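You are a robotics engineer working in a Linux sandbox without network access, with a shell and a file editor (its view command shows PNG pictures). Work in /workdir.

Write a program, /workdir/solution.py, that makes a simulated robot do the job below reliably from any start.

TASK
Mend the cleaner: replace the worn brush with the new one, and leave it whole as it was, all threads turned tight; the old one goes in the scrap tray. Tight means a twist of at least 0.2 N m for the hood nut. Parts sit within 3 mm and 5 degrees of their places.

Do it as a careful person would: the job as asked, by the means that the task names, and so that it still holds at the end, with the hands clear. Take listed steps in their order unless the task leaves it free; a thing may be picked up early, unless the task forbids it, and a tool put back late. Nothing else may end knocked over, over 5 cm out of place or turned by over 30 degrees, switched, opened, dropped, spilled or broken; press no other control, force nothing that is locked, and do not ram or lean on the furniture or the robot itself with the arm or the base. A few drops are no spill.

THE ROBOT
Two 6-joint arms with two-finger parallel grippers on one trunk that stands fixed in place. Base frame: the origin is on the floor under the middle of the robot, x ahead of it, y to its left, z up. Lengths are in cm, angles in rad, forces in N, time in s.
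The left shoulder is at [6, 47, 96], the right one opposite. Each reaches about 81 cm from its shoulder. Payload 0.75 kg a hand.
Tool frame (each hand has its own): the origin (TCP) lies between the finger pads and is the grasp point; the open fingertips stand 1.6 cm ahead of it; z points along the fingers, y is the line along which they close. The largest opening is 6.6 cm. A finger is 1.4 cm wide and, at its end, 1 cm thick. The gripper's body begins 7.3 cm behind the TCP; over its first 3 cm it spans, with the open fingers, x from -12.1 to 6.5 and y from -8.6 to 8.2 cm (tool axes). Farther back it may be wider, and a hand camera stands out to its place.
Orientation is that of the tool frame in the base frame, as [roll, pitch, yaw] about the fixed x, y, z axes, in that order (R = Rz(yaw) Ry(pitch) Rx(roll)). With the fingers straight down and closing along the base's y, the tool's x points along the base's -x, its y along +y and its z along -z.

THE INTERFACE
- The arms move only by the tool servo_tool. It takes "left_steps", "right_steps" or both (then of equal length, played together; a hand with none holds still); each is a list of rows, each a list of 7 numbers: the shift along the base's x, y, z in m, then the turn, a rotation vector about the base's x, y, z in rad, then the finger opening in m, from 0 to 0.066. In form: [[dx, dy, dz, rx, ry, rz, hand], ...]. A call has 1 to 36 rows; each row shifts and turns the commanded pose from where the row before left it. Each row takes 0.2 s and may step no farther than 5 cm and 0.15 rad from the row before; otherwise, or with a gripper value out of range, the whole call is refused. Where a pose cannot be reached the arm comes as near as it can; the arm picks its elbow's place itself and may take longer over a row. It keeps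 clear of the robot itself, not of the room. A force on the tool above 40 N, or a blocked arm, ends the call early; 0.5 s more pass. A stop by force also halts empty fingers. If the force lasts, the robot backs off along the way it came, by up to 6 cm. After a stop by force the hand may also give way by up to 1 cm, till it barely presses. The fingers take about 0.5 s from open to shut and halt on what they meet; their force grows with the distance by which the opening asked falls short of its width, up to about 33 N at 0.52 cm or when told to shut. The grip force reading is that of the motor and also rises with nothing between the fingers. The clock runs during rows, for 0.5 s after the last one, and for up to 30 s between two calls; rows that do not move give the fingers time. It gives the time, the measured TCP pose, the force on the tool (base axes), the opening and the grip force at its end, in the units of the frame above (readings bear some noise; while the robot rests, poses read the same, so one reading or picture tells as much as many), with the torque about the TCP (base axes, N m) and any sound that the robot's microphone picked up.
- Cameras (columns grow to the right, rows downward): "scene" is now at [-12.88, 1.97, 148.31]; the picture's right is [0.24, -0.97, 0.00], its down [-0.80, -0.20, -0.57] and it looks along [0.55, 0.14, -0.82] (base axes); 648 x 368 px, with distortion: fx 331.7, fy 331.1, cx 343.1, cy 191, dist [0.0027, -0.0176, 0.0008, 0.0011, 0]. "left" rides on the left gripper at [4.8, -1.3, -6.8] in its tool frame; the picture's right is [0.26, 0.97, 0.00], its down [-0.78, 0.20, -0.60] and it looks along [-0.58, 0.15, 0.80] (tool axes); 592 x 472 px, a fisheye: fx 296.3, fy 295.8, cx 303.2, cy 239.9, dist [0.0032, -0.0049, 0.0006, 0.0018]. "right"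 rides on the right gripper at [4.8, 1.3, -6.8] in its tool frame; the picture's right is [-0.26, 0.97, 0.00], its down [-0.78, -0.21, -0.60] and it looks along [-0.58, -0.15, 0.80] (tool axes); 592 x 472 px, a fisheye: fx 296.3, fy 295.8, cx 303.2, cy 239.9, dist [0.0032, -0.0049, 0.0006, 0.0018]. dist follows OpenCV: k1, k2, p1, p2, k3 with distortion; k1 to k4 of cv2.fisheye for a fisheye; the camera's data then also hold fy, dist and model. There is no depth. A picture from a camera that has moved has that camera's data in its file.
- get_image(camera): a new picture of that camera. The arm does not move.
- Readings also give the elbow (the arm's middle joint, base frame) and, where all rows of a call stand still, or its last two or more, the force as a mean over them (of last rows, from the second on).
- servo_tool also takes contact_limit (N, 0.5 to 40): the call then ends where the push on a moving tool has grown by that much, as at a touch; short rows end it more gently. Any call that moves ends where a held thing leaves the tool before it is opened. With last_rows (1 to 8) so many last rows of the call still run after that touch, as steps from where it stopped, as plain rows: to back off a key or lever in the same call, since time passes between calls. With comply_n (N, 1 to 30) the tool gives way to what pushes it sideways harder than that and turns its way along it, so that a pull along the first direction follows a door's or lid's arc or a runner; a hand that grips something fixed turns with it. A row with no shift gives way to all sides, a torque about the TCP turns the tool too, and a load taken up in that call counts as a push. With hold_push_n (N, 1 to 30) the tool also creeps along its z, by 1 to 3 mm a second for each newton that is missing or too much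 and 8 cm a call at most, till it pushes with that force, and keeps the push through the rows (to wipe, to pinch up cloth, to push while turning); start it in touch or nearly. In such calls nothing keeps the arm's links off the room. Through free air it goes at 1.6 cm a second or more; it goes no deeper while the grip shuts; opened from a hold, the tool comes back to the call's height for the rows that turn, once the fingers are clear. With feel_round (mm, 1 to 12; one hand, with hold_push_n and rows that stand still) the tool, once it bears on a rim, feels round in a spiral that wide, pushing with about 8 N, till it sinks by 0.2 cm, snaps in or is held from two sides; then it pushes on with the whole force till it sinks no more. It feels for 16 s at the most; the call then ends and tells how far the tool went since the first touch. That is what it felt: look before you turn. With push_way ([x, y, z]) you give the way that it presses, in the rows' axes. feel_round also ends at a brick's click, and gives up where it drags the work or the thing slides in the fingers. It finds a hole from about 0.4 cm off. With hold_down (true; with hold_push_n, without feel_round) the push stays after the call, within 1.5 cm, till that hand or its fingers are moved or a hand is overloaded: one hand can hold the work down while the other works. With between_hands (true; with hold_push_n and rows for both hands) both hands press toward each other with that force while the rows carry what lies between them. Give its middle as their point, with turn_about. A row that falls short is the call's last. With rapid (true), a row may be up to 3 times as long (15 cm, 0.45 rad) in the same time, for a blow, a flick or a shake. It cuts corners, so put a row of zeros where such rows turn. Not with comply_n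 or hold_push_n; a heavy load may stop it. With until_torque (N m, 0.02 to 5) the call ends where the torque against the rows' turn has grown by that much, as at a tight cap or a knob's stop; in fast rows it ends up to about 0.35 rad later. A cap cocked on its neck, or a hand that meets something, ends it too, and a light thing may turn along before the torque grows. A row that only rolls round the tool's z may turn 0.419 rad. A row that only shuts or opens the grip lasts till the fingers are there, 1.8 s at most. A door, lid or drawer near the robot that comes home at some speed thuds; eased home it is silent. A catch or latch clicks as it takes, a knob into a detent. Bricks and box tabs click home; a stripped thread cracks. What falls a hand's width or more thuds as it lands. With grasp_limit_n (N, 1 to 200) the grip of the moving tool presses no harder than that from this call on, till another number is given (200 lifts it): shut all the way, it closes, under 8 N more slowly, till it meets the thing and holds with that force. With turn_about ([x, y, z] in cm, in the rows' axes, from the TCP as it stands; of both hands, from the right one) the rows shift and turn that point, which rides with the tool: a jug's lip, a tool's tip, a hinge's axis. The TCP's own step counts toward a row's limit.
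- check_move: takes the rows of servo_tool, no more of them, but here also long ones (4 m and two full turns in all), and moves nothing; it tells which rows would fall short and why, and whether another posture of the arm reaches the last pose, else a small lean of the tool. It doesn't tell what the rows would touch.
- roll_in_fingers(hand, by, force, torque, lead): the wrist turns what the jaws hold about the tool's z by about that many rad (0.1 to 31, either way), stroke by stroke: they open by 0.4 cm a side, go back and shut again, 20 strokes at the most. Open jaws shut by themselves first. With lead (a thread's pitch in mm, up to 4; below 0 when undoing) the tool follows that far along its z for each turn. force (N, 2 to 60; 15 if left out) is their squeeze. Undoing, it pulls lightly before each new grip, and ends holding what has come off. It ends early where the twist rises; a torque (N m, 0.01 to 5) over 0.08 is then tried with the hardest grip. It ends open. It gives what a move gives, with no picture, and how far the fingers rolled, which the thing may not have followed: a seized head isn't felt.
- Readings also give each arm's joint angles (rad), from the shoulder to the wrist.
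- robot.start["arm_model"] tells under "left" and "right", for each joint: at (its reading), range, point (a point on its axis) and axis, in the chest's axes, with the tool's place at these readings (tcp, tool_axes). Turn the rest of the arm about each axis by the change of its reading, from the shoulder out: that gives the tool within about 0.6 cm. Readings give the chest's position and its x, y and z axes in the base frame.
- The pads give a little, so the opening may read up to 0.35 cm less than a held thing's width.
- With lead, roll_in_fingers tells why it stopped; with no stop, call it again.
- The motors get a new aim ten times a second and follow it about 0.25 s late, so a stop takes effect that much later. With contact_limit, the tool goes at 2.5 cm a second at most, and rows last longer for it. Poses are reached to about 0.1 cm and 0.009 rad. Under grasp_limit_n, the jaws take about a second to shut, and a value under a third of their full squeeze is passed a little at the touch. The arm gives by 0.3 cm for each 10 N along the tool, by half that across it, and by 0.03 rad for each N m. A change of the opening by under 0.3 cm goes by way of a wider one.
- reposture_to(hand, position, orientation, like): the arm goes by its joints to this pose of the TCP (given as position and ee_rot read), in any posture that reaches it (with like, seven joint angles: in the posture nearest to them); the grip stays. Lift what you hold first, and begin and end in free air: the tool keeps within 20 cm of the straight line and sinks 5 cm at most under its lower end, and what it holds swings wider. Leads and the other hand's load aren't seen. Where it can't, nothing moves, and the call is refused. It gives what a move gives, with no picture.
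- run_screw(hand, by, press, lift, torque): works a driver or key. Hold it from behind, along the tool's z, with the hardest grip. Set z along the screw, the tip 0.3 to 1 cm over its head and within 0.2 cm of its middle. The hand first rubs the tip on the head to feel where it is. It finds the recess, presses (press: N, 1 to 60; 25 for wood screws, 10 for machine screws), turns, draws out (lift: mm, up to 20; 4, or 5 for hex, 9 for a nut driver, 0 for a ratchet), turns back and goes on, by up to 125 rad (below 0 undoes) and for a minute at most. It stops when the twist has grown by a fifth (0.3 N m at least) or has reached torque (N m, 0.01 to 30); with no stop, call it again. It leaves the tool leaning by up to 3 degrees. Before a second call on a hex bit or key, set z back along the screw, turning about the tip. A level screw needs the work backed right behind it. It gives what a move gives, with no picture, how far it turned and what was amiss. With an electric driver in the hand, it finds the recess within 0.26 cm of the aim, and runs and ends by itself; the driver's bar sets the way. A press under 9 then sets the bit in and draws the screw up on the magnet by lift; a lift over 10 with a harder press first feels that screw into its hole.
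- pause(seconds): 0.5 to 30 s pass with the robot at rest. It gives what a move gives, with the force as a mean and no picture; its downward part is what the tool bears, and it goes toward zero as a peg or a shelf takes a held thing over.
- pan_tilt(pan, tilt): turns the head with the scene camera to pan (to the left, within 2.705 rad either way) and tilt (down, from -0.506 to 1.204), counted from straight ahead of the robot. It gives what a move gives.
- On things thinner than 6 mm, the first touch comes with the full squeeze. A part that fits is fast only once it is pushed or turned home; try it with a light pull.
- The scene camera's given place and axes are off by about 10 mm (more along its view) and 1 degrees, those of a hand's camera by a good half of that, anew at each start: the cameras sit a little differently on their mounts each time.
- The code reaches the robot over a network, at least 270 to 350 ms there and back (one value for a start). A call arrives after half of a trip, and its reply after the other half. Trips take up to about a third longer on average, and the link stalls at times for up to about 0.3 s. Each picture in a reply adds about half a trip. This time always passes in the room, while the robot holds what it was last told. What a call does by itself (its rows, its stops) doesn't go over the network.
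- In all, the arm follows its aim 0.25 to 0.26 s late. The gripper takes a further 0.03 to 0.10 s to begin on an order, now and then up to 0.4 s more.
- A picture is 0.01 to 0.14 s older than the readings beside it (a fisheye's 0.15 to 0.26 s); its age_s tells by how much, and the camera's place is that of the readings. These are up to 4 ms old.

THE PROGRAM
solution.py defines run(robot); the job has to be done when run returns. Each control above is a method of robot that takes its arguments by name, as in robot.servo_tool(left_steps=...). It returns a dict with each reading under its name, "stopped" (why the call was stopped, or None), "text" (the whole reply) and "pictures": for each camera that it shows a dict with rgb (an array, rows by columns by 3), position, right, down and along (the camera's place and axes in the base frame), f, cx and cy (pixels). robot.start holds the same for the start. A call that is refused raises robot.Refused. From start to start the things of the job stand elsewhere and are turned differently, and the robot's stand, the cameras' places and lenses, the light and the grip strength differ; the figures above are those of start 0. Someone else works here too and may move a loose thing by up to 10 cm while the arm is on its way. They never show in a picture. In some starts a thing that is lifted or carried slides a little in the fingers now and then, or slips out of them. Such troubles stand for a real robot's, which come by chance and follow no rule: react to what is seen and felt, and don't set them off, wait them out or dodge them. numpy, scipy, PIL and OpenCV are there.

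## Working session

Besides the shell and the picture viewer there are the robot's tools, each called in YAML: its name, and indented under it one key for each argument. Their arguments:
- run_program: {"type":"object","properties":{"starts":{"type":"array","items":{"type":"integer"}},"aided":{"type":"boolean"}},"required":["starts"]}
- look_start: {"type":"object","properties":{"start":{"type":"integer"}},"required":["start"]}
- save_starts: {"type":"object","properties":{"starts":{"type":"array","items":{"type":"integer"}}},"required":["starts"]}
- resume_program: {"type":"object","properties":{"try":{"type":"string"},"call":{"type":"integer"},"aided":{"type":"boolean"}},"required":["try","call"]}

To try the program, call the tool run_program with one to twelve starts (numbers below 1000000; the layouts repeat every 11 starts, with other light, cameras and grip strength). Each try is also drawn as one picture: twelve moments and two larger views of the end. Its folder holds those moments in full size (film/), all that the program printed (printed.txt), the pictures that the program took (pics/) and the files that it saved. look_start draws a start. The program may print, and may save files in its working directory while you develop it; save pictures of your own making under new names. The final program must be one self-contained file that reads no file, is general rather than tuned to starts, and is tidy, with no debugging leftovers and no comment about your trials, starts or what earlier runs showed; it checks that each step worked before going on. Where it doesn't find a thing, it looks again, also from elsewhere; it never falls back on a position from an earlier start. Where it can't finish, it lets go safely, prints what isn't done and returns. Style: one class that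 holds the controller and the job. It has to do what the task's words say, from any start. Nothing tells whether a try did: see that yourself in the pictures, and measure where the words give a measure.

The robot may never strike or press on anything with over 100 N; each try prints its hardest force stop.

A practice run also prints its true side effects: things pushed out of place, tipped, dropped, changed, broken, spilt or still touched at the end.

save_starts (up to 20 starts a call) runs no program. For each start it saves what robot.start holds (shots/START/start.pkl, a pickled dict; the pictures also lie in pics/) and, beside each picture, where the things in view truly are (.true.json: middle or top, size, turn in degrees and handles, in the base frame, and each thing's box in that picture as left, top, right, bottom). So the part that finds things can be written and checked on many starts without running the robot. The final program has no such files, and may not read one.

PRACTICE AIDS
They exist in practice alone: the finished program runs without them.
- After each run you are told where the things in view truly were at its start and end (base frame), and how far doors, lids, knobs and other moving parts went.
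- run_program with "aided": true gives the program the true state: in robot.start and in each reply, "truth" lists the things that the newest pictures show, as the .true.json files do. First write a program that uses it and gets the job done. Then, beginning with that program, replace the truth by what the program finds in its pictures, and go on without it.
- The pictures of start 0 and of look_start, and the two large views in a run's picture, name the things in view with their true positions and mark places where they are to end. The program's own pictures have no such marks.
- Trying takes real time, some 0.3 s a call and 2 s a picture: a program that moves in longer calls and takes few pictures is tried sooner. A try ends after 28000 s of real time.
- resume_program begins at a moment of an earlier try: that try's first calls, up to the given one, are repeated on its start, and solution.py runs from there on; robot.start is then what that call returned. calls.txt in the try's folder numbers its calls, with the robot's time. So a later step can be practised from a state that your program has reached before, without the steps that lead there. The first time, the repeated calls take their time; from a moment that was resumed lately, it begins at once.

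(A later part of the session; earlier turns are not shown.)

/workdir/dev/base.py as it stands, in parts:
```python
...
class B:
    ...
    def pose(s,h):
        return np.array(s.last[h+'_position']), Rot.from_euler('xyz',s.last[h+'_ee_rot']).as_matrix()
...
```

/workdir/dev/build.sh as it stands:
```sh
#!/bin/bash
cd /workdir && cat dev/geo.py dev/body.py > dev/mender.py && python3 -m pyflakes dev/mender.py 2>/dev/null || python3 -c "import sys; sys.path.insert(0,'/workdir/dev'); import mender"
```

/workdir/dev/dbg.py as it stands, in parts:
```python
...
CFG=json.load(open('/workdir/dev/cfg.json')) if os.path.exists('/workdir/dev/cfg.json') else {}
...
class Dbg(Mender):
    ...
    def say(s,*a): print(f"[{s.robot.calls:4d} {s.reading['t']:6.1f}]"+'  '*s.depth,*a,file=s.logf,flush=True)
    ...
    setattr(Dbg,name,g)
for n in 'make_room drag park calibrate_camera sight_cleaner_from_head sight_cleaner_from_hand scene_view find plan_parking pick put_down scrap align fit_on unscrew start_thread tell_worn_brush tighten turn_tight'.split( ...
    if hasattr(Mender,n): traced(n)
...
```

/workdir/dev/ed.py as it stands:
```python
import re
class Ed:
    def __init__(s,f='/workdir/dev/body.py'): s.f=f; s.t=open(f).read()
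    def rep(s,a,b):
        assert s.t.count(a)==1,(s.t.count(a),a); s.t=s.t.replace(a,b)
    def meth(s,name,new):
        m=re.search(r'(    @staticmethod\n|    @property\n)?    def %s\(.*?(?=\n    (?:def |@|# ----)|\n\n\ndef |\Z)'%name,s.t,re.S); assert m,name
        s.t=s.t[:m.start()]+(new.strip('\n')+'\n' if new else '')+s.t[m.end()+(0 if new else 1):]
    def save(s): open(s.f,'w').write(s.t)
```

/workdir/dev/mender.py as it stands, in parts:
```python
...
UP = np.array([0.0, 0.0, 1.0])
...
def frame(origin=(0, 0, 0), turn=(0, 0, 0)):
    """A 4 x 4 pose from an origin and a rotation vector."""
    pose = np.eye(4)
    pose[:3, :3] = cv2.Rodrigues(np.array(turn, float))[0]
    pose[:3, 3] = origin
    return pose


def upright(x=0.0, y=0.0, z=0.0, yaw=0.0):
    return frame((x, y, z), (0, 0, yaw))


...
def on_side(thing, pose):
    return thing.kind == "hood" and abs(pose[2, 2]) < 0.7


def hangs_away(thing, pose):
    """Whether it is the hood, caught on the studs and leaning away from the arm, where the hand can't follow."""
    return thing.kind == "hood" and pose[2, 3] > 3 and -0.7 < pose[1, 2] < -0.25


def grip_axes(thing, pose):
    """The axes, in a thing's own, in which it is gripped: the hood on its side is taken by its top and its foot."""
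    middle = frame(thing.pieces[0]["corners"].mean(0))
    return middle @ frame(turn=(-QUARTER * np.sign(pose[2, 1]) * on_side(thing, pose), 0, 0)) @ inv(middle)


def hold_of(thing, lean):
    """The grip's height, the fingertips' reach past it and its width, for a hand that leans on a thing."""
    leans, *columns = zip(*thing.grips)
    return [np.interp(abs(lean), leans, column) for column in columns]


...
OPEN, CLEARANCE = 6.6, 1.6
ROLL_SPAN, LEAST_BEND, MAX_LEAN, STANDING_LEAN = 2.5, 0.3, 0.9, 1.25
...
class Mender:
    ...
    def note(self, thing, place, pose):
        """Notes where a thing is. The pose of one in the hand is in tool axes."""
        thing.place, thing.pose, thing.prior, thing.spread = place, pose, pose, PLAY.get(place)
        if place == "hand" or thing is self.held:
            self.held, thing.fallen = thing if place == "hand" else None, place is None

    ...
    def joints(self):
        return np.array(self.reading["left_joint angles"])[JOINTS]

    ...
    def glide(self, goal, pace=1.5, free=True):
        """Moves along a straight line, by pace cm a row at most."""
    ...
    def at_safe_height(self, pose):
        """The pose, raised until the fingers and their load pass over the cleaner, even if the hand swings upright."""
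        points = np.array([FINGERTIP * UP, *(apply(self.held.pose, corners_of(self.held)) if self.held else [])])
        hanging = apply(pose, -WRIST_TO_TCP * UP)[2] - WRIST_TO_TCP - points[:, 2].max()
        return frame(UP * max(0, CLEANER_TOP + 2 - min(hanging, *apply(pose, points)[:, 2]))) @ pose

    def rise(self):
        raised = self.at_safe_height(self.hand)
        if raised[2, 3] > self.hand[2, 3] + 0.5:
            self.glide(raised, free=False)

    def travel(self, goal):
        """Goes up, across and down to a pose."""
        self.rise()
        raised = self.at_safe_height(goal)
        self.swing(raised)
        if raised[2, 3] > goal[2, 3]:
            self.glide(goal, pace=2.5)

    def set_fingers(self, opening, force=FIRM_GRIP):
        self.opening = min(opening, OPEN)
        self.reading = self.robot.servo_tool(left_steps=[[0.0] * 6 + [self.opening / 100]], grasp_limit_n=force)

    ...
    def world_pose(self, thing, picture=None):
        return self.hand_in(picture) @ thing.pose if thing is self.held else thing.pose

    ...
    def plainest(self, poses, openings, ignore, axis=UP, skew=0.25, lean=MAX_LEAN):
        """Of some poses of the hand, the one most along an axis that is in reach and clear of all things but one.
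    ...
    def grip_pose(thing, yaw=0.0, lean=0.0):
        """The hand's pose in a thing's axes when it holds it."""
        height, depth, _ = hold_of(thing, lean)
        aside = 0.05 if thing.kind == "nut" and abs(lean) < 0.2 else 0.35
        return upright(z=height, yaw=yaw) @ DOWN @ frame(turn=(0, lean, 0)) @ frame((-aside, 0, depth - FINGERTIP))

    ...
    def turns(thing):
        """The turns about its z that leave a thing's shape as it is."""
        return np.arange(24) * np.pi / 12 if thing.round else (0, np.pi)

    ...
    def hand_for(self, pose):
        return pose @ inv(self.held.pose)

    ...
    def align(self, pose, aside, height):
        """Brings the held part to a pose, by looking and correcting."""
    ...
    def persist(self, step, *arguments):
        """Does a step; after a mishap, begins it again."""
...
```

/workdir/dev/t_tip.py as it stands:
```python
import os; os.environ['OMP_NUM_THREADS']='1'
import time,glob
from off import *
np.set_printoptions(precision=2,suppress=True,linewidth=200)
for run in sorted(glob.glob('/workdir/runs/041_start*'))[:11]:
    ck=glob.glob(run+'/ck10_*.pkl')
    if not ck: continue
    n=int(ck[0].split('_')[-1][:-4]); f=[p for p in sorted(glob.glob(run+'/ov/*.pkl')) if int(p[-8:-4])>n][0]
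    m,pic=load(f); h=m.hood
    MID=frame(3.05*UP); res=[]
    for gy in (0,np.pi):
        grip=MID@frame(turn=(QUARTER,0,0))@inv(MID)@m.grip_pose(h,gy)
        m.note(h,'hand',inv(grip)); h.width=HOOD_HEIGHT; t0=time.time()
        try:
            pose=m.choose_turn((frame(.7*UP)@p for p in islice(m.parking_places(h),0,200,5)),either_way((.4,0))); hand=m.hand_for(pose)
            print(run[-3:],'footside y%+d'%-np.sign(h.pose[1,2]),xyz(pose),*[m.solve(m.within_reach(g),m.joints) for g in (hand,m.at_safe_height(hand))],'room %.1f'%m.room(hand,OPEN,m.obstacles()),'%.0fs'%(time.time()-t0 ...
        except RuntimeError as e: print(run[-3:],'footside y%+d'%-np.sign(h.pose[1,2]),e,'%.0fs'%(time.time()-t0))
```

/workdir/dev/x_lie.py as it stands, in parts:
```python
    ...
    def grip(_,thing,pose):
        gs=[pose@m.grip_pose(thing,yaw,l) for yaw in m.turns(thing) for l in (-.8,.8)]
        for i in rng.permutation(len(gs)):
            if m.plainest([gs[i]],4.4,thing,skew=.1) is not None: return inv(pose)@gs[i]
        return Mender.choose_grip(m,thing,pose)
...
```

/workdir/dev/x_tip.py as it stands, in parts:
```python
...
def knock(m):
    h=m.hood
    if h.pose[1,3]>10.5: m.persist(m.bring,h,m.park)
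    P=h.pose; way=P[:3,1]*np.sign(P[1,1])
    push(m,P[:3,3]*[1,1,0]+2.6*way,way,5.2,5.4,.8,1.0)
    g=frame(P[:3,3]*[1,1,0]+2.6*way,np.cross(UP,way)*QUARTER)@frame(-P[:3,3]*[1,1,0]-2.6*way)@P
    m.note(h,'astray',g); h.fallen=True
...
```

```bash
cd /workdir/dev; python3 - <<'EOF'
from ed import Ed
e=Ed()
e.rep('''joints[4] > LEAST_BEND and np.abs(joints[3::2]).max() < ROLL_SPAN + 0.2
''','''joints[4] > LEAST_BEND and np.all(np.abs(joints[3::2]) < ROLL_LIMITS)
''')
e.rep('''ROLL_SPAN, LEAST_BEND, MAX_LEAN, STANDING_LEAN = 2.5, 0.3, 0.9, 1.25''',
'''# Angles (rad): half a stroke of the wrist, the most for forearm and wrist, the wrist's least bend, the hand's leans.
ROLL_SPAN, ROLL_LIMITS, LEAST_BEND = 2.5, (2.9, 2.7), 0.3
MAX_LEAN, RIGHTING_LEAN = 0.9, 1.25''')
e.rep('STANDING_LEAN if','RIGHTING_LEAN if')
e.meth('choose_grip','''
    def choose_grip(self, thing, pose):
        """The hand's pose in the axes of a thing at a pose, or None. Takes a tipped part so that it can be set up.

        Where the hood stands close to something, it is taken higher up, with the hand tipped away from that.
        """
        steps = round(10 * thing.grips[-1][0])
        choices = list(product(self.turns(thing), np.arange(-steps, steps + 1) / 10))
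        grips = [pose @ grip_axes(thing, pose) @ self.grip_pose(thing, yaw, lean) for yaw, lean in choices]
        openings = [hold_of(thing, lean)[2] + CLEARANCE for _, lean in choices]
        if hangs_away(thing, pose):
            return None
        if on_side(thing, pose):
            hand = self.plainest([grip for grip in grips if grip[:3, 1] @ pose[:3, 2] < 0], OPEN, thing)
        elif (hand := self.plainest(grips, openings, thing, pose[:3, 2])) is None and thing is self.hood:
            hand = self.plainest([grip @ frame(-0.8 * UP, (roll, 0, 0)) for grip in grips for roll in (0, -0.15, 0.15)],
                                 OPEN, thing, pose[:3, 2])
        return None if hand is None else inv(pose) @ hand
''')
e.save()
EOF
./build.sh; python3 --version; awk 'length>120' mender.py; python3 t_tip.py | grep "y+1"
cat > x_hood.py <<'EOF'
from dbg import *
from x_tip import knock
def attempt(m,name,f,*a):
    n=m.robot.calls; m.say('== scenario',name)
    try: m.persist(f,*a); m.say('SCEN ok',name,m.robot.calls-n); print('scen ok',name,m.robot.calls-n); return True
    except RuntimeError as e: m.say('SCEN FAIL',name,e); print('scen FAIL',name,e); m.persist(m.recover)
def hang(m,y):
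    h=m.hood; m.persist(m.pick,h); m.travel(m.at_safe_height(m.hand_for(h.home))); m.align(upright(0,0,13),.25,.6)
    m.glide(m.hand_for(upright(0,0,9)),free=False); m.align(upright(0,y,8),.15,.3)
    m.set_fingers(OPEN); m.note(h,None,m.world_pose(h)); m.rise()
def go(m):
    steps=m.steps()
    for s in steps[:4]: m.persist(*s[1:])
    h=m.hood
    for what in CFG['trials']:
        if what=='knock':
            if h.place=='cleaner': m.persist(m.bring,h,m.park)
            knock(m); m.note(h,None,h.pose); h.fallen=True
        else: hang(m,what)
        if not attempt(m,what,m.bring,h,m.park): break
    m.persist(m.withdraw)
EOF
sed -i "s/for n in 'make_room drag park/for n in 'tell_top make_room drag park/" dbg.py
echo '{"truth":2,"exp":"x_hood","trials":[-0.9,"knock","knock"]}' > cfg.json
```

```text
Python 3.13.15
163 footside y+1 [  0.    11.19   1.71 180.    22.92] [ 0.27  0.61  2.45  2.61  1.07 -1.52] [ 0.27 -0.28  2.3   1.56  0.43 -0.19] room 3.3 3s
164 footside y+1 [  2.    11.19   1.71 180.    22.92] [ 0.25  0.65  2.22  2.63  0.97 -1.34] [ 0.25 -0.08  2.09  1.62  0.48 -0.12] room 7.0 2s
165 footside y+1 [  0.    11.19   1.71 180.    22.92] [ 0.27  0.63  2.42  2.6   1.1  -1.52] [ 0.27 -0.26  2.28  1.58  0.48 -0.23] room 3.7 2s
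166 footside y+1 [  8.    14.19   1.71 180.    22.92] [ 0.21  0.63  2.32  2.49  0.99 -1.42] [ 0.21 -0.16  2.17  1.5   0.5  -0.16] room 6.7 4s
169 footside y+1 [  5.    14.19   1.71 180.    22.92] [ 0.32  0.63  2.37  2.58  1.03 -1.5 ] [ 0.32 -0.21  2.23  1.53  0.41 -0.21] room 4.6 4s
170 footside y+1 [  0.    11.19   1.71 180.    22.92] [ 0.47  0.64  2.3   2.84  1.03 -1.48] [ 0.47 -0.14  2.16  1.72  0.33 -0.22] room 5.1 5s
171 footside y+1 [  2.    11.19   1.71 180.    22.92] [ 0.06  0.61  2.56  2.48  1.15 -1.62] [ 0.06 -0.4   2.39  1.5   0.59 -0.22] room 0.5 2s
172 footside y+1 [ 20.    14.19   1.71 180.    22.92] [-0.15  0.78  1.83  1.93  0.91 -1.07] [-0.15  0.22  1.71  1.34  0.86 -0.17] room 6.3 4s
173 footside y+1 [  1.    16.19   1.71 180.    22.92] [ 0.41  0.61  2.49  2.77  1.13 -1.59] [ 0.41 -0.33  2.34  1.63  0.32 -0.24] room 0.8 2s
```

run_program:
  starts: [8,5,10,3]
  aided: true

```text
start 8: the program ran to its end; ended at 1341 s after 410 calls; force stops 2, the hardest at 44 N; side effects: none; picture: runs/054_start8/film.png
truly, at the start (base frame, cm): new brush middle [38.0, 9.5, 76.3], turned -131.0 degrees; brush hood middle [52.0, 11.7, 81.3], turned -135.0 degrees; splash guard middle [52.0, 11.7, 84.8], turned -135.0 degrees; hood nut middle [55.9, 15.6, 85.9], turned -135.0 degrees; hood nut middle [48.0, 7.7, 85.9], turned -135.0 degrees; scrap top [52.9, -0.6, 74.4], turned 110.0 degrees; scrap tray middle [52.9, -0.6, 75.2], turned 110.0 degrees
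truly, at the end (base frame, cm): fitted brush middle [53.1, 12.9, 80.7], turned -140.0 degrees; new brush middle [38.0, 9.5, 76.3], turned -131.0 degrees; bearing bridge middle [52.0, 11.6, 83.7], turned -135.0 degrees; brush hood middle [42.1, 23.2, 77.0], turned -136.0 degrees; splash guard middle [58.7, 30.5, 74.4], turned -135.0 degrees; hood nut middle [37.2, 2.2, 74.7], turned -69.0 degrees; hood nut middle [60.7, 24.2, 74.7], turned -72.0 degrees; worn brush middle [50.7, 10.5, 80.7], turned -135.0 degrees; scrap top [52.9, -0.6, 74.4], turned 110.0 degrees
Trying again: the hood didn't look right in the fingers.
scen ok -0.9 77
scen ok knock 25
Trying again: stopped in row 7 (left hand): the force on the tool passed its limit at 40 N (the readings are from after the stop); the commanded pose 
Trying again: stopped in row 6 (left hand): the force on the tool passed its limit at 44 N (the readings are from after the stop); the commanded pose 
scen ok knock 51
calls 410 t 1340.8 real 1697 cpu 483

start 5: the program ran to its end; ended at 965 s after 337 calls; force stops 0; side effects: none; picture: runs/054_start5/film.png
truly, at the start (base frame, cm): new brush middle [54.9, 27.6, 76.3], turned 62.0 degrees; brush hood middle [52.0, 11.7, 81.3], turned -135.0 degrees; splash guard middle [52.0, 11.7, 84.8], turned -135.0 degrees; hood nut middle [55.9, 15.6, 85.9], turned -135.0 degrees; hood nut middle [48.0, 7.7, 85.9], turned -135.0 degrees; scrap top [34.3, 3.9, 74.4], turned -135.0 degrees; scrap tray middle [34.3, 3.9, 75.2], turned -135.0 degrees
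truly, at the end (base frame, cm): new brush middle [54.9, 27.6, 76.3], turned 62.0 degrees; bearing bridge middle [52.0, 11.6, 83.7], turned -135.0 degrees; brush hood middle [52.0, 11.9, 83.2], turned -135.0 degrees; splash guard middle [53.6, 34.4, 74.4], turned -135.0 degrees; hood nut middle [64.1, 36.6, 74.7], turned 55.0 degrees; hood nut middle [60.5, 32.8, 74.7], turned -76.0 degrees; scrap top [34.3, 3.9, 74.4], turned -135.0 degrees; scrap tray middle [34.3, 3.9, 75.2], turned -135.0 degrees
Trying again: the fingers missed the hood.
Trying again: the fingers missed the hood.
Trying again: the fingers missed the hood.
Trying again: the fingers missed the hood.
scen FAIL -0.9 the fingers missed the hood
calls 337 t 965.1 real 1246 cpu 255

start 10: the program ran to its end; ended at 1754 s after 466 calls; force stops 0; side effects: none; picture: runs/054_start10/film.png
truly, at the start (base frame, cm): new brush middle [56.3, 38.2, 76.3], turned 62.0 degrees; brush hood middle [55.5, 15.2, 81.3], turned -135.0 degrees; splash guard middle [55.5, 15.2, 84.8], turned -135.0 degrees; hood nut middle [59.5, 19.2, 85.9], turned -135.0 degrees; hood nut middle [51.5, 11.2, 85.9], turned -135.0 degrees; scrap top [44.3, 6.0, 74.6], turned -162.0 degrees; scrap tray middle [44.3, 6.0, 75.5], turned -162.0 degrees; leaflet middle [74.1, -4.8, 87.3], turned -144.0 degrees
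truly, at the end (base frame, cm): new brush middle [56.3, 38.2, 76.3], turned 62.0 degrees; bearing bridge middle [55.6, 15.2, 83.7], turned -135.0 degrees; brush hood middle [55.4, 15.3, 83.2], turned -135.0 degrees; splash guard middle [34.9, 13.1, 74.4], turned -135.0 degrees; hood nut middle [63.4, 42.6, 74.7], turned 0.0 degrees; hood nut middle [54.0, 33.6, 74.7], turned -71.0 degrees; scrap top [44.3, 6.0, 74.6], turned -162.0 degrees
Trying again: the guard left the fingers.
Trying again: the hand has no room at the hood.
Trying again: the fingers missed the hood.
Trying again: the fingers missed the hood.
Trying again: the fingers missed the hood.
scen FAIL -0.9 the fingers missed the hood
calls 466 t 1753.4 real 2112 cpu 746

start 3: the program ran to its end; ended at 1271 s after 391 calls; force stops 0; side effects: bu hood is still touched; picture: runs/054_start3/film.png
truly, at the start (base frame, cm): new brush middle [48.3, 27.8, 76.3], turned -99.0 degrees; brush hood middle [52.0, 18.8, 81.3], turned -135.0 degrees; splash guard middle [52.0, 18.8, 84.8], turned -135.0 degrees; hood nut middle [55.9, 22.7, 85.9], turned -135.0 degrees; hood nut middle [48.0, 14.8, 85.9], turned -135.0 degrees; scrap top [41.5, 9.4, 74.8], turned 154.0 degrees; scrap tray middle [41.5, 9.3, 75.6], turned 154.0 degrees; leaflet middle [71.0, -2.0, 87.3], turned -118.0 degrees
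truly, at the end (base frame, cm): fitted brush middle [53.1, 20.0, 80.7], turned -138.0 degrees; new brush middle [48.3, 27.8, 76.3], turned -99.0 degrees; bearing bridge middle [52.0, 18.7, 83.7], turned -135.0 degrees; brush hood middle [36.1, 25.0, 91.3], turned -133.0 degrees; splash guard middle [54.0, 37.7, 74.4], turned -135.0 degrees; hood nut middle [31.5, 13.9, 74.7], turned -89.0 degrees; hood nut middle [44.2, 32.0, 74.7], turned -74.0 degrees; worn brush middle [50.7, 17.5, 80.7], turned -135.0 degrees; scrap top [41.5, 9.4, 74.8], turned 154.0 degrees; scrap tray middle [41.5, 9.3, 75.6], turned 154.0 degrees; hold-down bar middle [73.2, 40.0, 74.6], turned -46.0 degrees; leaflet middle [71.0, -2.0, 87.3], turned -118.0 degrees
scen ok -0.9 95
Trying again: the hood left the fingers.
Trying again: the hand has no room to put the hood down.
Trying again: the hand has no room to put the hood down.
Trying again: the hand has no room to put the hood down.
scen FAIL knock the hand has no room to put the hood down
Trying again: the hand has no room to put the hood down.
Trying again: the hand has no room to put the hood down.
Trying again: the hand has no room to put the hood down.
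Trying again: the hand has no room to put the hood down.
FAILED at step 3 RuntimeError(RuntimeError('the hand has no room to put the hood down'))
calls 391 t 1229.6 real 1642 cpu 466
```

```bash
cd /workdir; n=$(grep -n "== scenario" runs/054_start8/log.txt | head -1 | sed 's/.*\[ *\([0-9]*\) .*/\1/'); dev/sl 054_start8 $n 420 170 | grep -vE "search|try |spot (nut|guard|tray|brush)" | grep -vE "TRUE (worn|fitted|bearing|new|scrap|hood nut|splash)" | awk 'NR<=260' | cut -c1-170 | grep -vE "^\[[0-9]+ [0-9.]+\] move" | head -200
```

```text
[219 514.8] push 5 [0.3 -0.79 16.21 -179.94 3.27] err [0. 0.14 -0.52] F [0.1 -0.5 -3.4] gap 6.58
[219 514.8] == scenario -0.9
[219 514.8] > pick hood
[219 514.8] > find hood
[220 514.8] look m=0.02 hand [0.3 -0.65 15.69 -179.94 2.85] corr [0. 0. 0.] 0.0deg
[220 514.8] spot hood True astray m=0.87 [-0.14 0.67 5.82 -0.06 26.72]
[221 528.7] push 3 [0.3 -0.65 16.22 -179.94 2.88] err [-0.02 0.12 0.05] F [-3.5 3. -2.2] gap 6.58
[223 531.1] look m=0.50 hand [-0.25 -0.58 19.53 -179.79 5.29] corr [0. 0.01 -0.01] 0.0deg
[223 531.1] spot hood True astray m=0.92 [-0.11 0.7 5.89 -0.08 26.97]
[223 531.1] > make_room hood
[223 531.1] > drag hood
[224 535.1] fingers 4.0 () 3.99 0.0 [-0.3 -0.56 19.86 -179.79 5.35]
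[227 541.9] look m=0.50 hand [-0.17 -6.27 15.99 89.61 18.37] corr [0. 0. 0.] 0.0deg
[227 541.9] spot hood True astray m=0.89 [-0.11 0.77 5.87 -0.02 26.83]
[229 549.5] push 10 [-0.18 -6.26 10.8 89.75 15.66] err [-0.06 -0.09 0.29] F [7. -5.4 0.8] gap 3.99
[230 552.3] push 6 [-0.18 -5.5 10.81 89.81 13.51] err [-0.05 0.2 -0.29] F [-0.3 -0.3 -2.1] gap 3.99
[231 555.5] push 8 [-0.17 -3.61 12.98 89.91 9.13] err [-0.03 -0.13 0.59] F [0.8 -0.8 0.1] gap 3.99
[232 559.6] push 12 [-0.18 -4.31 18.27 89.79 14.32] err [0.03 0.01 -0.23] F [1.3 -1.2 -1.7] gap 3.99
[233 560.8] fingers 6.800000000000001 () 6.59 0.2 [-0.14 -4.26 18.09 89.79 14.13]
[233 560.8] > find hood
[235 564.5] look m=0.05 hand [-0.13 1.31 16.28 179.89 0.19] corr [0. 0. 0.] 0.0deg
[235 564.5] spot hood False astray m=0.00 [-0.11 1.37 2.16 -0.02 0. ]
[236 564.5] look m=0.03 hand [-0.13 1.31 16.28 179.89 0.19] corr [0. 0. 0.] 0.0deg
[236 564.5] spot hood False None m=0.00 [-0.11 1.37 2.16 -0.02 0. ]
[236 564.5] > scene_view
[238 605.5] fitc m=0.35 [-52.4 37.21 74.57]
[238 605.5] spot hood False None m=0.00 [-0.11 1.37 2.16 -0.02 0. ]
[240 633.4] look m=0.13 hand [3.97 2.03 19.98 160.03 0.25] corr [0. 0. 0.] 0.0deg
[240 633.4] spot hood False None m=0.00 [-0.11 1.37 2.16 -0.02 0. ]
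[242 657.9] look m=0.14 hand [-11.99 7.96 20.81 143.2 0.2 ] corr [0. 0. 0.] 0.0deg
[242 657.9] spot hood True astray m=0.74 [-0.2 0.65 5.86 -0.05 26.68]
[244 689.9] look m=0.50 hand [-0.11 -0.66 20.06 -179.8 5.4 ] corr [-0. -0.02 0.02] 0.1deg
[244 689.9] spot hood True astray m=0.88 [-0.18 0.67 6. -0.06 26.93]
[244 689.9] > make_room hood
[244 689.9] > drag hood
[245 695.8] fingers 4.0 () 3.96 0.0 [-0.11 -0.67 19.73 -179.8 5.34]
[247 699.8] look m=0.50 hand [-0.29 -6.18 15.89 89.72 18.08] corr [0. 0. 0.] 0.0deg
[247 699.8] spot hood True astray m=0.88 [-0.17 0.71 5.94 -0.01 26.84]
[249 717.9] push 10 [-0.25 -6.29 10.92 89.75 15.75] err [0.1 -0.03 0.21] F [7.2 -5.6 1.9] gap 3.96
[250 720.8] push 6 [-0.24 -5.53 10.93 89.81 13.6 ] err [-0.08 0.2 -0.38] F [-6.8 5.2 -3.6] gap 3.96
[251 720.8] TRUE brush hood [(-0.42, 0.14, 9.2, 0.0, 13)]
[251 724.1] push 8 [-0.23 -3.61 12.98 89.91 9.11] err [-0.07 0.04 0.02] F [-3.9 3.2 -2. ] gap 3.96
[252 724.1] TRUE brush hood [(-0.35, 0.07, 9.2, 0.0, 10)]
[252 728.4] push 13 [-0.24 -4.31 18.26 89.79 14.3 ] err [-0.1 -0.01 -0.05] F [13.6 -10.8 2.6] gap 3.96
[253 728.4] TRUE brush hood [(-0.35, -0.35, 9.2, -1.0, 2)]
[253 729.6] fingers 6.800000000000001 () 6.58 0.1 [-0.3 -4.31 18.15 89.55 14.42]
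[253 729.6] > find hood
[254 729.6] TRUE brush hood [(-0.42, 0.14, 9.2, 0.0, 12)]
[255 733.2] TRUE brush hood [(-0.42, -0.28, 9.2, -1.0, 3)]
[255 733.2] look m=0.09 hand [-0.14 1.41 16.21 179.99 0.11] corr [0. 0. 0.] 0.0deg
[255 733.2] spot hood True astray m=0.90 [-0.21 0.62 6.13 -0.62 10.56]
[256 733.2] TRUE brush hood [(-0.42, 0.14, 9.2, 0.0, 12)]
[257 751.7] TRUE brush hood [(-0.35, -0.35, 9.2, 0.0, 3)]
[257 751.7] look m=0.50 hand [-0.21 0.22 19.65 -179.91 2.95] corr [0.01 0.02 0.17] 0.1deg
[257 751.7] spot hood True astray m=0.90 [-0.26 0.65 6.34 -0.63 11.21]
[258 751.7] TRUE brush hood [(-0.35, -0.07, 9.2, 0.0, 8)]
[259 755.6] TRUE brush hood [(-0.42, 0.14, 9.2, 0.0, 12)]
[260 758.6] TRUE brush hood [(-0.42, -0.28, 9.2, 0.0, 4)]
[260 758.6] look m=0.50 hand [-0.05 -0.86 15.43 179.16 3.46] corr [0.01 0.03 -0.04] 0.1deg
[260 758.6] spot hood True astray m=0.83 [-0.23 0.59 6.31 -0.63 9.95]
[261 758.6] TRUE brush hood [(-0.35, -0.35, 9.2, 0.0, 3)]
[262 791.7] TRUE brush hood [(-0.42, 0.14, 9.2, 0.0, 13)]
[263 794.3] TRUE brush hood [(-0.42, -0.0, 9.2, -1.0, 8)]
[263 796.1] fingers 0 (10,) 5.38 8.7 [-0.01 -0.2 12.14 179.02 1.69]
[264 796.1] TRUE brush hood [(-0.42, -0.14, 17.4, -1.0, 3)]
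[264 799.4] push 8 [-0.01 -0.2 20.61 179.12 5.2 ] err [-0.01 0.08 -0.22] F [-1.3 1.1 -3.4] gap 5.38
[265 799.4] TRUE brush hood [(-0.35, -0.07, 17.5, -1.0, 3)]
[265 799.4] look m=0.50 hand [-0.02 -0.12 20.39 178.88 4.87] corr [0. 0. 0.] 0.0deg held m=0.48 [0.5 0.01 5.69] [-0.29 1.44 -0.35] at [-0.32 -0.53 14.7 -0.88 4.14]
[265 799.4] > park hood
[266 799.4] > put_down
[267 799.4] TRUE brush hood [(1.06, 10.25, 17.5, 0.0, 7)]
[268 806.3] TRUE brush hood [(1.06, 10.25, 6.1, 0.0, 7)]
[269 809.3] look m=0.58 hand [1.34 10.18 9.06 179.37 1.66] corr [-0.07 0.02 0.02] 0.1deg held m=0.52 [0.32 0.01 5.88] [-0.63 0.44 -0.55] at [1.2 10.19 3.17 -0.08 1.35]
[270 809.3] TRUE brush hood [(0.99, 9.62, 3.1, 0.0, 0)]
[270 814.5] push 8 [1.27 10.05 5.48 179.45 0.77] err [0.09 -0.25 0.27] F [0.8 -0.4 1.3] gap 5.21
[272 815.7] TRUE brush hood [(0.99, 9.62, 3.0, 0.0, 0)]
[272 816.9] fingers 6.800000000000001 () 6.59 0.0 [1.37 9.8 5.76 179.41 1.21]
[273 820.4] push 9 [1.37 9.8 16.2 179.41 1.21] err [-0.08 0.1 -0.12] F [-1.7 1. -2.5] gap 6.59
[274 820.4] look m=0.78 hand [1.32 9.85 16. 179.45 1.1 ] corr [0.04 -0.05 -0.09] 0.0deg
[274 820.4] spot hood True bench m=0.95 [1.06 9.68 0.07 -0.68 0.08]
[274 820.4] MISHAP Trying again: the hood didn't look right in the fingers.
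[276 823.9] fingers 6.6 () 6.59 0.2 [1.34 9.77 16. 179.44 1.32]
[276 823.9] > pick hood
[276 823.9] > find hood
[278 826.1] look m=0.75 hand [1. 9.71 16.04 -179.95 0.27] corr [-0.01 -0.01 -0.03] 0.0deg
[278 826.1] spot hood True bench m=0.97 [1.1 9.65 0.06 -0.68 0.11]
[281 832.3] look m=0.71 hand [1.48 9.52 8.98 179.24 0.42] corr [-0.02 0.01 -0.01] 0.0deg
[281 832.3] spot hood True bench m=0.86 [1.1 9.71 0.05 -0.59 0.22]
[285 840.5] TRUE brush hood [(1.06, 9.55, 3.1, 0.0, 0)]
[285 842.5] fingers 0 (10,) 5.2 9.7 [1.36 9.72 5.6 179.45 0.18]
[286 842.5] TRUE brush hood [(0.99, 9.9, 17.5, 0.0, 0)]
[286 846.6] push 12 [1.36 9.72 20.18 179.45 0.18] err [-0.03 0.16 -0.15] F [-6.5 4.1 -4.7] gap 5.2
[287 846.6] look m=0.89 hand [1.34 9.89 20.03 179.49 0.31] corr [0.01 0.01 0. ] 0.0deg held m=0.87 [0.27 0.01 5.51] [-0. -0.35 0.11] at [1.06 9.93 14.52 -0.63 0.36]
[287 846.6] > park hood
[288 846.6] > put_down
[289 846.6] TRUE brush hood [(0.92, 9.83, 17.6, 0.0, 0)]
[290 855.2] TRUE brush hood [(0.92, 9.83, 6.4, 0.0, 0)]
[291 858.2] look m=0.74 hand [1.26 9.95 8.98 -179.81 0.36] corr [-0.02 0.03 0.01] 0.1deg held m=0.89 [0.28 0.02 5.51] [-0.11 -0.23 0.01] at [0.95 9.96 3.47 0.18 0.12]
[292 858.2] TRUE brush hood [(0.99, 9.62, 3.0, 0.0, 0)]
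[292 862.9] push 9 [1.3 9.99 5.11 -179.99 0.26] err [0.07 -0.2 0.43] F [3.1 -0.8 3.8] gap 5.2
[293 862.9] TRUE brush hood [(0.99, 9.62, 3.1, 0.0, 0)]
[294 864.1] TRUE brush hood [(0.99, 9.62, 3.0, 0.0, 0)]
[294 865.5] fingers 6.800000000000001 () 6.55 0.1 [1.37 9.83 5.54 179.74 0.14]
[295 869.1] push 10 [1.37 9.83 16.2 179.74 0.14] err [-0.1 0.12 0.03] F [-3.1 1.7 -1.1] gap 6.55
[296 869.1] look m=0.80 hand [1.3 9.93 16.2 179.8 0.19] corr [0.02 -0.01 -0.03] 0.0deg
[296 869.1] spot hood True bench m=0.97 [1.06 9.69 0.02 -0.26 0.07]
[296 869.1] SCEN ok -0.9 77
[297 871.8] fingers 3.0 () 3.0 0.2 [1.3 9.9 16.23 179.8 0.21]
[297 871.8] touch [1.04 4.99 7. 89.74 0. ]
[300 878.3] look m=0.83 hand [1.06 4.79 10.03 89.76 0.32] corr [-0.03 -0.07 0.01] 0.1deg
[302 881.9] TRUE brush hood [(1.06, 15.2, 2.6, 0.0, 90)]
[302 887.9] push 21 [1.07 12.64 9.09 89.74 0. ] err [-0.01 -0.22 0.3 ] F [2.5 -0.8 -0.6] gap 3.0
[303 887.9] look m=0.81 hand [1.09 12.41 9.33 89.54 0.58] corr [0.03 -0.01 -0.06] 0.1deg
[304 891.9] push 7 [1.09 12.41 16.2 89.54 0.58] err [-0.06 0.16 0.04] F [-2.7 2.2 -1.5] gap 3.0
[305 891.9] look m=0.87 hand [1.05 12.55 16.22 89.54 0.52] corr [0.02 -0.01 -0.03] 0.1deg
[305 891.9] == scenario knock
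[305 891.9] > pick hood
[306 894.1] fingers 6.800000000000001 () 6.58 0.0 [1.06 12.51 16.22 89.53 0.63]
[306 894.1] > find hood
[307 894.1] look m=0.80 hand [1.07 12.51 16.21 89.57 0.67] corr [0.01 0. -0.01] 0.1deg
[307 894.1] spot hood True astray m=0.95 [1.12 18.3 2.6 -90.25 90. ]
[309 923.1] look m=0.79 hand [1.09 15.2 16.77 179.73 0.49] corr [-0.01 -0.03 0.03] 0.1deg
[309 923.1] spot hood True astray m=0.89 [1.18 18.31 2.57 -90.38 89.64]
[309 923.1] > tell_top hood
[311 928.6] look m=0.88 hand [1.31 23.89 16.83 89.58 0.83] corr [-0.01 0.03 -0.04] 0.2deg
[311 928.6] spot hood True astray m=0.85 [1.08 12.15 2.63 90.03 89.06]
[314 937.0] look m=0.72 hand [0.69 14.97 8.28 0.22 0.97] corr [-0.02 0.01 -0.01] 0.0deg
[314 937.0] spot hood True astray m=0.84 [1.1 12.36 2.64 89.96 89.91]
[317 955.1] TRUE brush hood [(0.99, 15.27, 2.6, 0.0, 90)]
[317 956.5] fingers 0 (10,) 6.09 9.8 [0.73 15.37 5.3 -0.12 0.25]
[318 956.5] TRUE brush hood [(0.92, 15.49, 17.3, 0.0, 90)]
[318 960.6] push 12 [0.73 15.37 19.91 -0.12 0.25] err [-0.05 0.12 -0.03] F [1.3 -0.2 -1.1] gap 6.09
[319 960.6] look m=0.86 hand [0.68 15.47 19.87 -0.18 0.11] corr [0. -0.02 -0. ] 0.1deg held m=0.77 [0.29 3.06 2.64] [-0.36 126.95 127.36] at [0.96 12.41 17.23 89.78 89.88
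[319 960.6] > park hood
[320 960.6] > put_down
[321 960.6] TRUE brush hood [(0.78, 13.93, 31.3, -180.0, 22)]
[322 973.2] TRUE brush hood [(0.71, 14.0, 7.0, 179.0, 23)]
[323 977.3] look m=0.43 hand [1.02 16.73 7.84 -90.93 65.49] corr [0. 0. 0.] 0.0deg held m=0.72 [0.3 3.06 2.69] [-0.04 126.73 127.45] at [0.65 15.56 3.94 179.74 24.21]
[324 977.3] TRUE brush hood [(0.92, 13.65, 3.8, -180.0, 22)]
[324 982.1] push 8 [1.3 16.45 4.49 -90.22 66.75] err [-0.02 -0.01 0.16] F [-5.4 2.8 2.6] gap 6.08
[326 983.3] TRUE brush hood [(0.92, 13.79, 3.7, -180.0, 19)]
[326 984.3] fingers 7.699999999999999 () 6.55 0.1 [1.24 16.41 4.66 -90.49 67.17]
[327 984.3] TRUE brush hood [(0.99, 15.27, 3.0, 179.0, 0)]
[327 989.2] push 12 [1.28 20.56 6.41 -90.49 67.17] err [0.02 -0.09 -0.13] F [-0.1 -0.6 5.6] gap 6.55
[328 994.3] push 17 [1.3 20.47 28.59 -90.57 67.7 ] err [-0.04 0.26 -0.28] F [-2.3 0.3 -0.2] gap 6.55
[328 994.3] > find hood
[330 1001.7] look m=0.79 hand [0.87 14.31 15.75 -179.99 0.74] corr [0.05 0.04 -0. ] 0.1deg
[330 1001.7] spot hood True bench m=0.97 [1.04 15.25 0.02 179.24 0.06]
[330 1001.7] SCEN ok knock 25
[330 1001.7] > pick hood
[330 1001.7] > find hood
[332 1011.7] look m=0.88 hand [1.07 15.14 16.27 179.96 0.33] corr [-0.02 -0.01 0.02] 0.1deg
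[332 1011.7] spot hood True bench m=0.97 [1.07 15.27 -0.02 179.16 0.12]
[335 1017.9] look m=0.72 hand [1.53 15.23 8.78 179.12 0.4 ] corr [-0.01 -0.02 0.02] 0.1deg
[335 1017.9] spot hood True bench m=0.82 [1.09 15.31 -0.03 179.22 0.35]
[338 1041.4] TRUE brush hood [(0.99, 15.27, 3.1, 179.0, 0)]
[338 1043.8] fingers 0 (10,) 5.19 9.7 [1.46 15.35 5.49 179.43 0.19]
[339 1043.8] TRUE brush hood [(0.92, 15.63, 17.6, 179.0, 0)]
[339 1047.8] push 12 [1.46 15.35 20.15 179.43 0.19] err [-0.05 0.32 -0.24] F [-2.1 1.2 -2.4] gap 5.19
[340 1047.8] look m=0.84 hand [1.4 15.65 19.95 179.54 0.23] corr [-0.01 -0.02 0.04] 0.1deg held m=0.83 [0.41 0. 5.44] [0.3 0.14 -179.74] at [1. 15.67 14.51 179.29 0.35]
[340 1047.8] > park hood
[341 1047.8] > put_down
[342 1047.8] TRUE brush hood [(0.78, 10.25, 17.4, -180.0, 1)]
[343 1052.8] TRUE brush hood [(0.99, 9.9, 6.5, -180.0, 0)]
[344 1055.8] look m=0.77 hand [1.47 9.9 8.93 -179.95 0.23] corr [0.01 0.05 0.01] 0.1deg held m=0.82 [0.42 0. 5.44] [0.17 0.14 -179.84] at [1.03 9.92 3.49 179.89 0.09]
[345 1055.8] TRUE brush hood [(0.99, 9.76, 3.0, -180.0, 0)]
[345 1060.3] push 9 [1.43 9.99 5.04 -179.84 0.14] err [0.09 -0.09 0.41] F [2.1 -1.2 6.4] gap 5.19
[346 1060.3] TRUE brush hood [(0.99, 9.76, 3.1, -180.0, 0)]
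[347 1061.6] TRUE brush hood [(0.99, 9.76, 3.0, -180.0, 0)]
[347 1062.8] fingers 6.800000000000001 () 6.56 0.1 [1.51 9.81 5.45 -179.64 0.25]
[348 1066.4] push 10 [1.51 9.81 16.2 -179.64 0.25] err [-0.01 0.12 0.02] F [-5.4 2.5 -2.4] gap 6.56
[349 1066.4] look m=0.83 hand [1.49 9.93 16.2 -179.58 0.11] corr [-0.02 -0. -0.02] 0.0deg
[349 1066.4] spot hood True bench m=0.97 [1.06 9.77 0. -179.74 0.05]
[350 1068.9] fingers 3.0 () 2.99 0.0 [1.51 9.83 16.26 -179.58 0.33]
[350 1068.9] touch [1.09 5.07 7. 90.26 0. ]
[353 1075.4] look m=0.85 hand [1.11 4.89 10.32 90.58 0.65] corr [-0.03 -0.01 0.03] 0.1deg
[355 1079.0] TRUE brush hood [(0.92, 15.34, 2.6, -180.0, 90)]
[355 1084.9] push 21 [1.05 12.72 9.09 90.26 0. ] err [0.01 -0.12 -0.02] F [5.6 -4. -0.4] gap 2.99
[356 1084.9] look m=0.80 hand [1.09 12.55 9.08 90.11 0.35] corr [0.03 -0.05 0. ] 0.1deg
[357 1088.9] push 7 [1.09 12.55 16.2 90.11 0.35] err [-0.06 0.07 -0.1 ] F [4.3 -1.6 -0.9] gap 2.99
[358 1088.9] look m=0.85 hand [1.05 12.62 16.06 90. 0.31] corr [0.01 0. -0.04] 0.1deg
[358 1088.9] == scenario knock
[358 1088.9] > pick hood
[359 1091.1] fingers 6.800000000000001 () 6.62 0.1 [1.01 12.71 16.06 89.9 0.32]
[359 1091.1] > find hood
[360 1091.1] look m=0.82 hand [1.01 12.7 16.07 89.92 0.31] corr [-0. -0.01 0.01] 0.1deg
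[360 1091.1] spot hood True astray m=0.95 [1.04 12.1 2.59 90.47 89.61]
[362 1114.6] look m=0.87 hand [1.07 15.05 16.18 179.82 0.09] corr [-0. 0.01 -0. ] 0.1deg
[362 1114.6] spot hood True astray m=0.86 [1. 12.17 2.73 90.14 89.68]
[362 1114.6] > tell_top hood
[364 1120.9] look m=0.87 hand [1.04 24.27 16.23 90.22 0.12] corr [-0.01 0.02 -0.06] 0.1deg
[364 1120.9] spot hood True astray m=0.82 [1.04 12.32 2.68 90.45 89.14]
[367 1158.2] look m=0.79 hand [0.54 15.27 8.1 0.37 0.78] corr [-0.01 0.01 -0.03] 0.1deg
[367 1158.2] spot hood True astray m=0.86 [1.03 12.01 2.67 90.37 89.98]
[370 1164.3] !! servo_tool stopped in row 7 (left hand): the force on the tool passed its limit at 40 N (the readings are from after the stop); the commanded pose is now 
[370 1164.3] TRUE brush hood [(0.99, 15.27, 2.6, -180.0, 90)]
[370 1166.4] MISHAP Trying again: stopped in row 7 (left hand): the force on the tool passed its limit at 40 N (the readings are from after the stop); the commanded pose 
[372 1168.6] fingers 6.6 () 6.57 0.6 [0.71 14.97 6.89 0.54 0.9 ]
[373 1172.0] push 9 [0.71 14.97 16.2 0.54 0.9 ] err [-0.04 0.29 -0.33] F [-0.7 0. -1. ] gap 6.61
[373 1172.0] > pick hood
```

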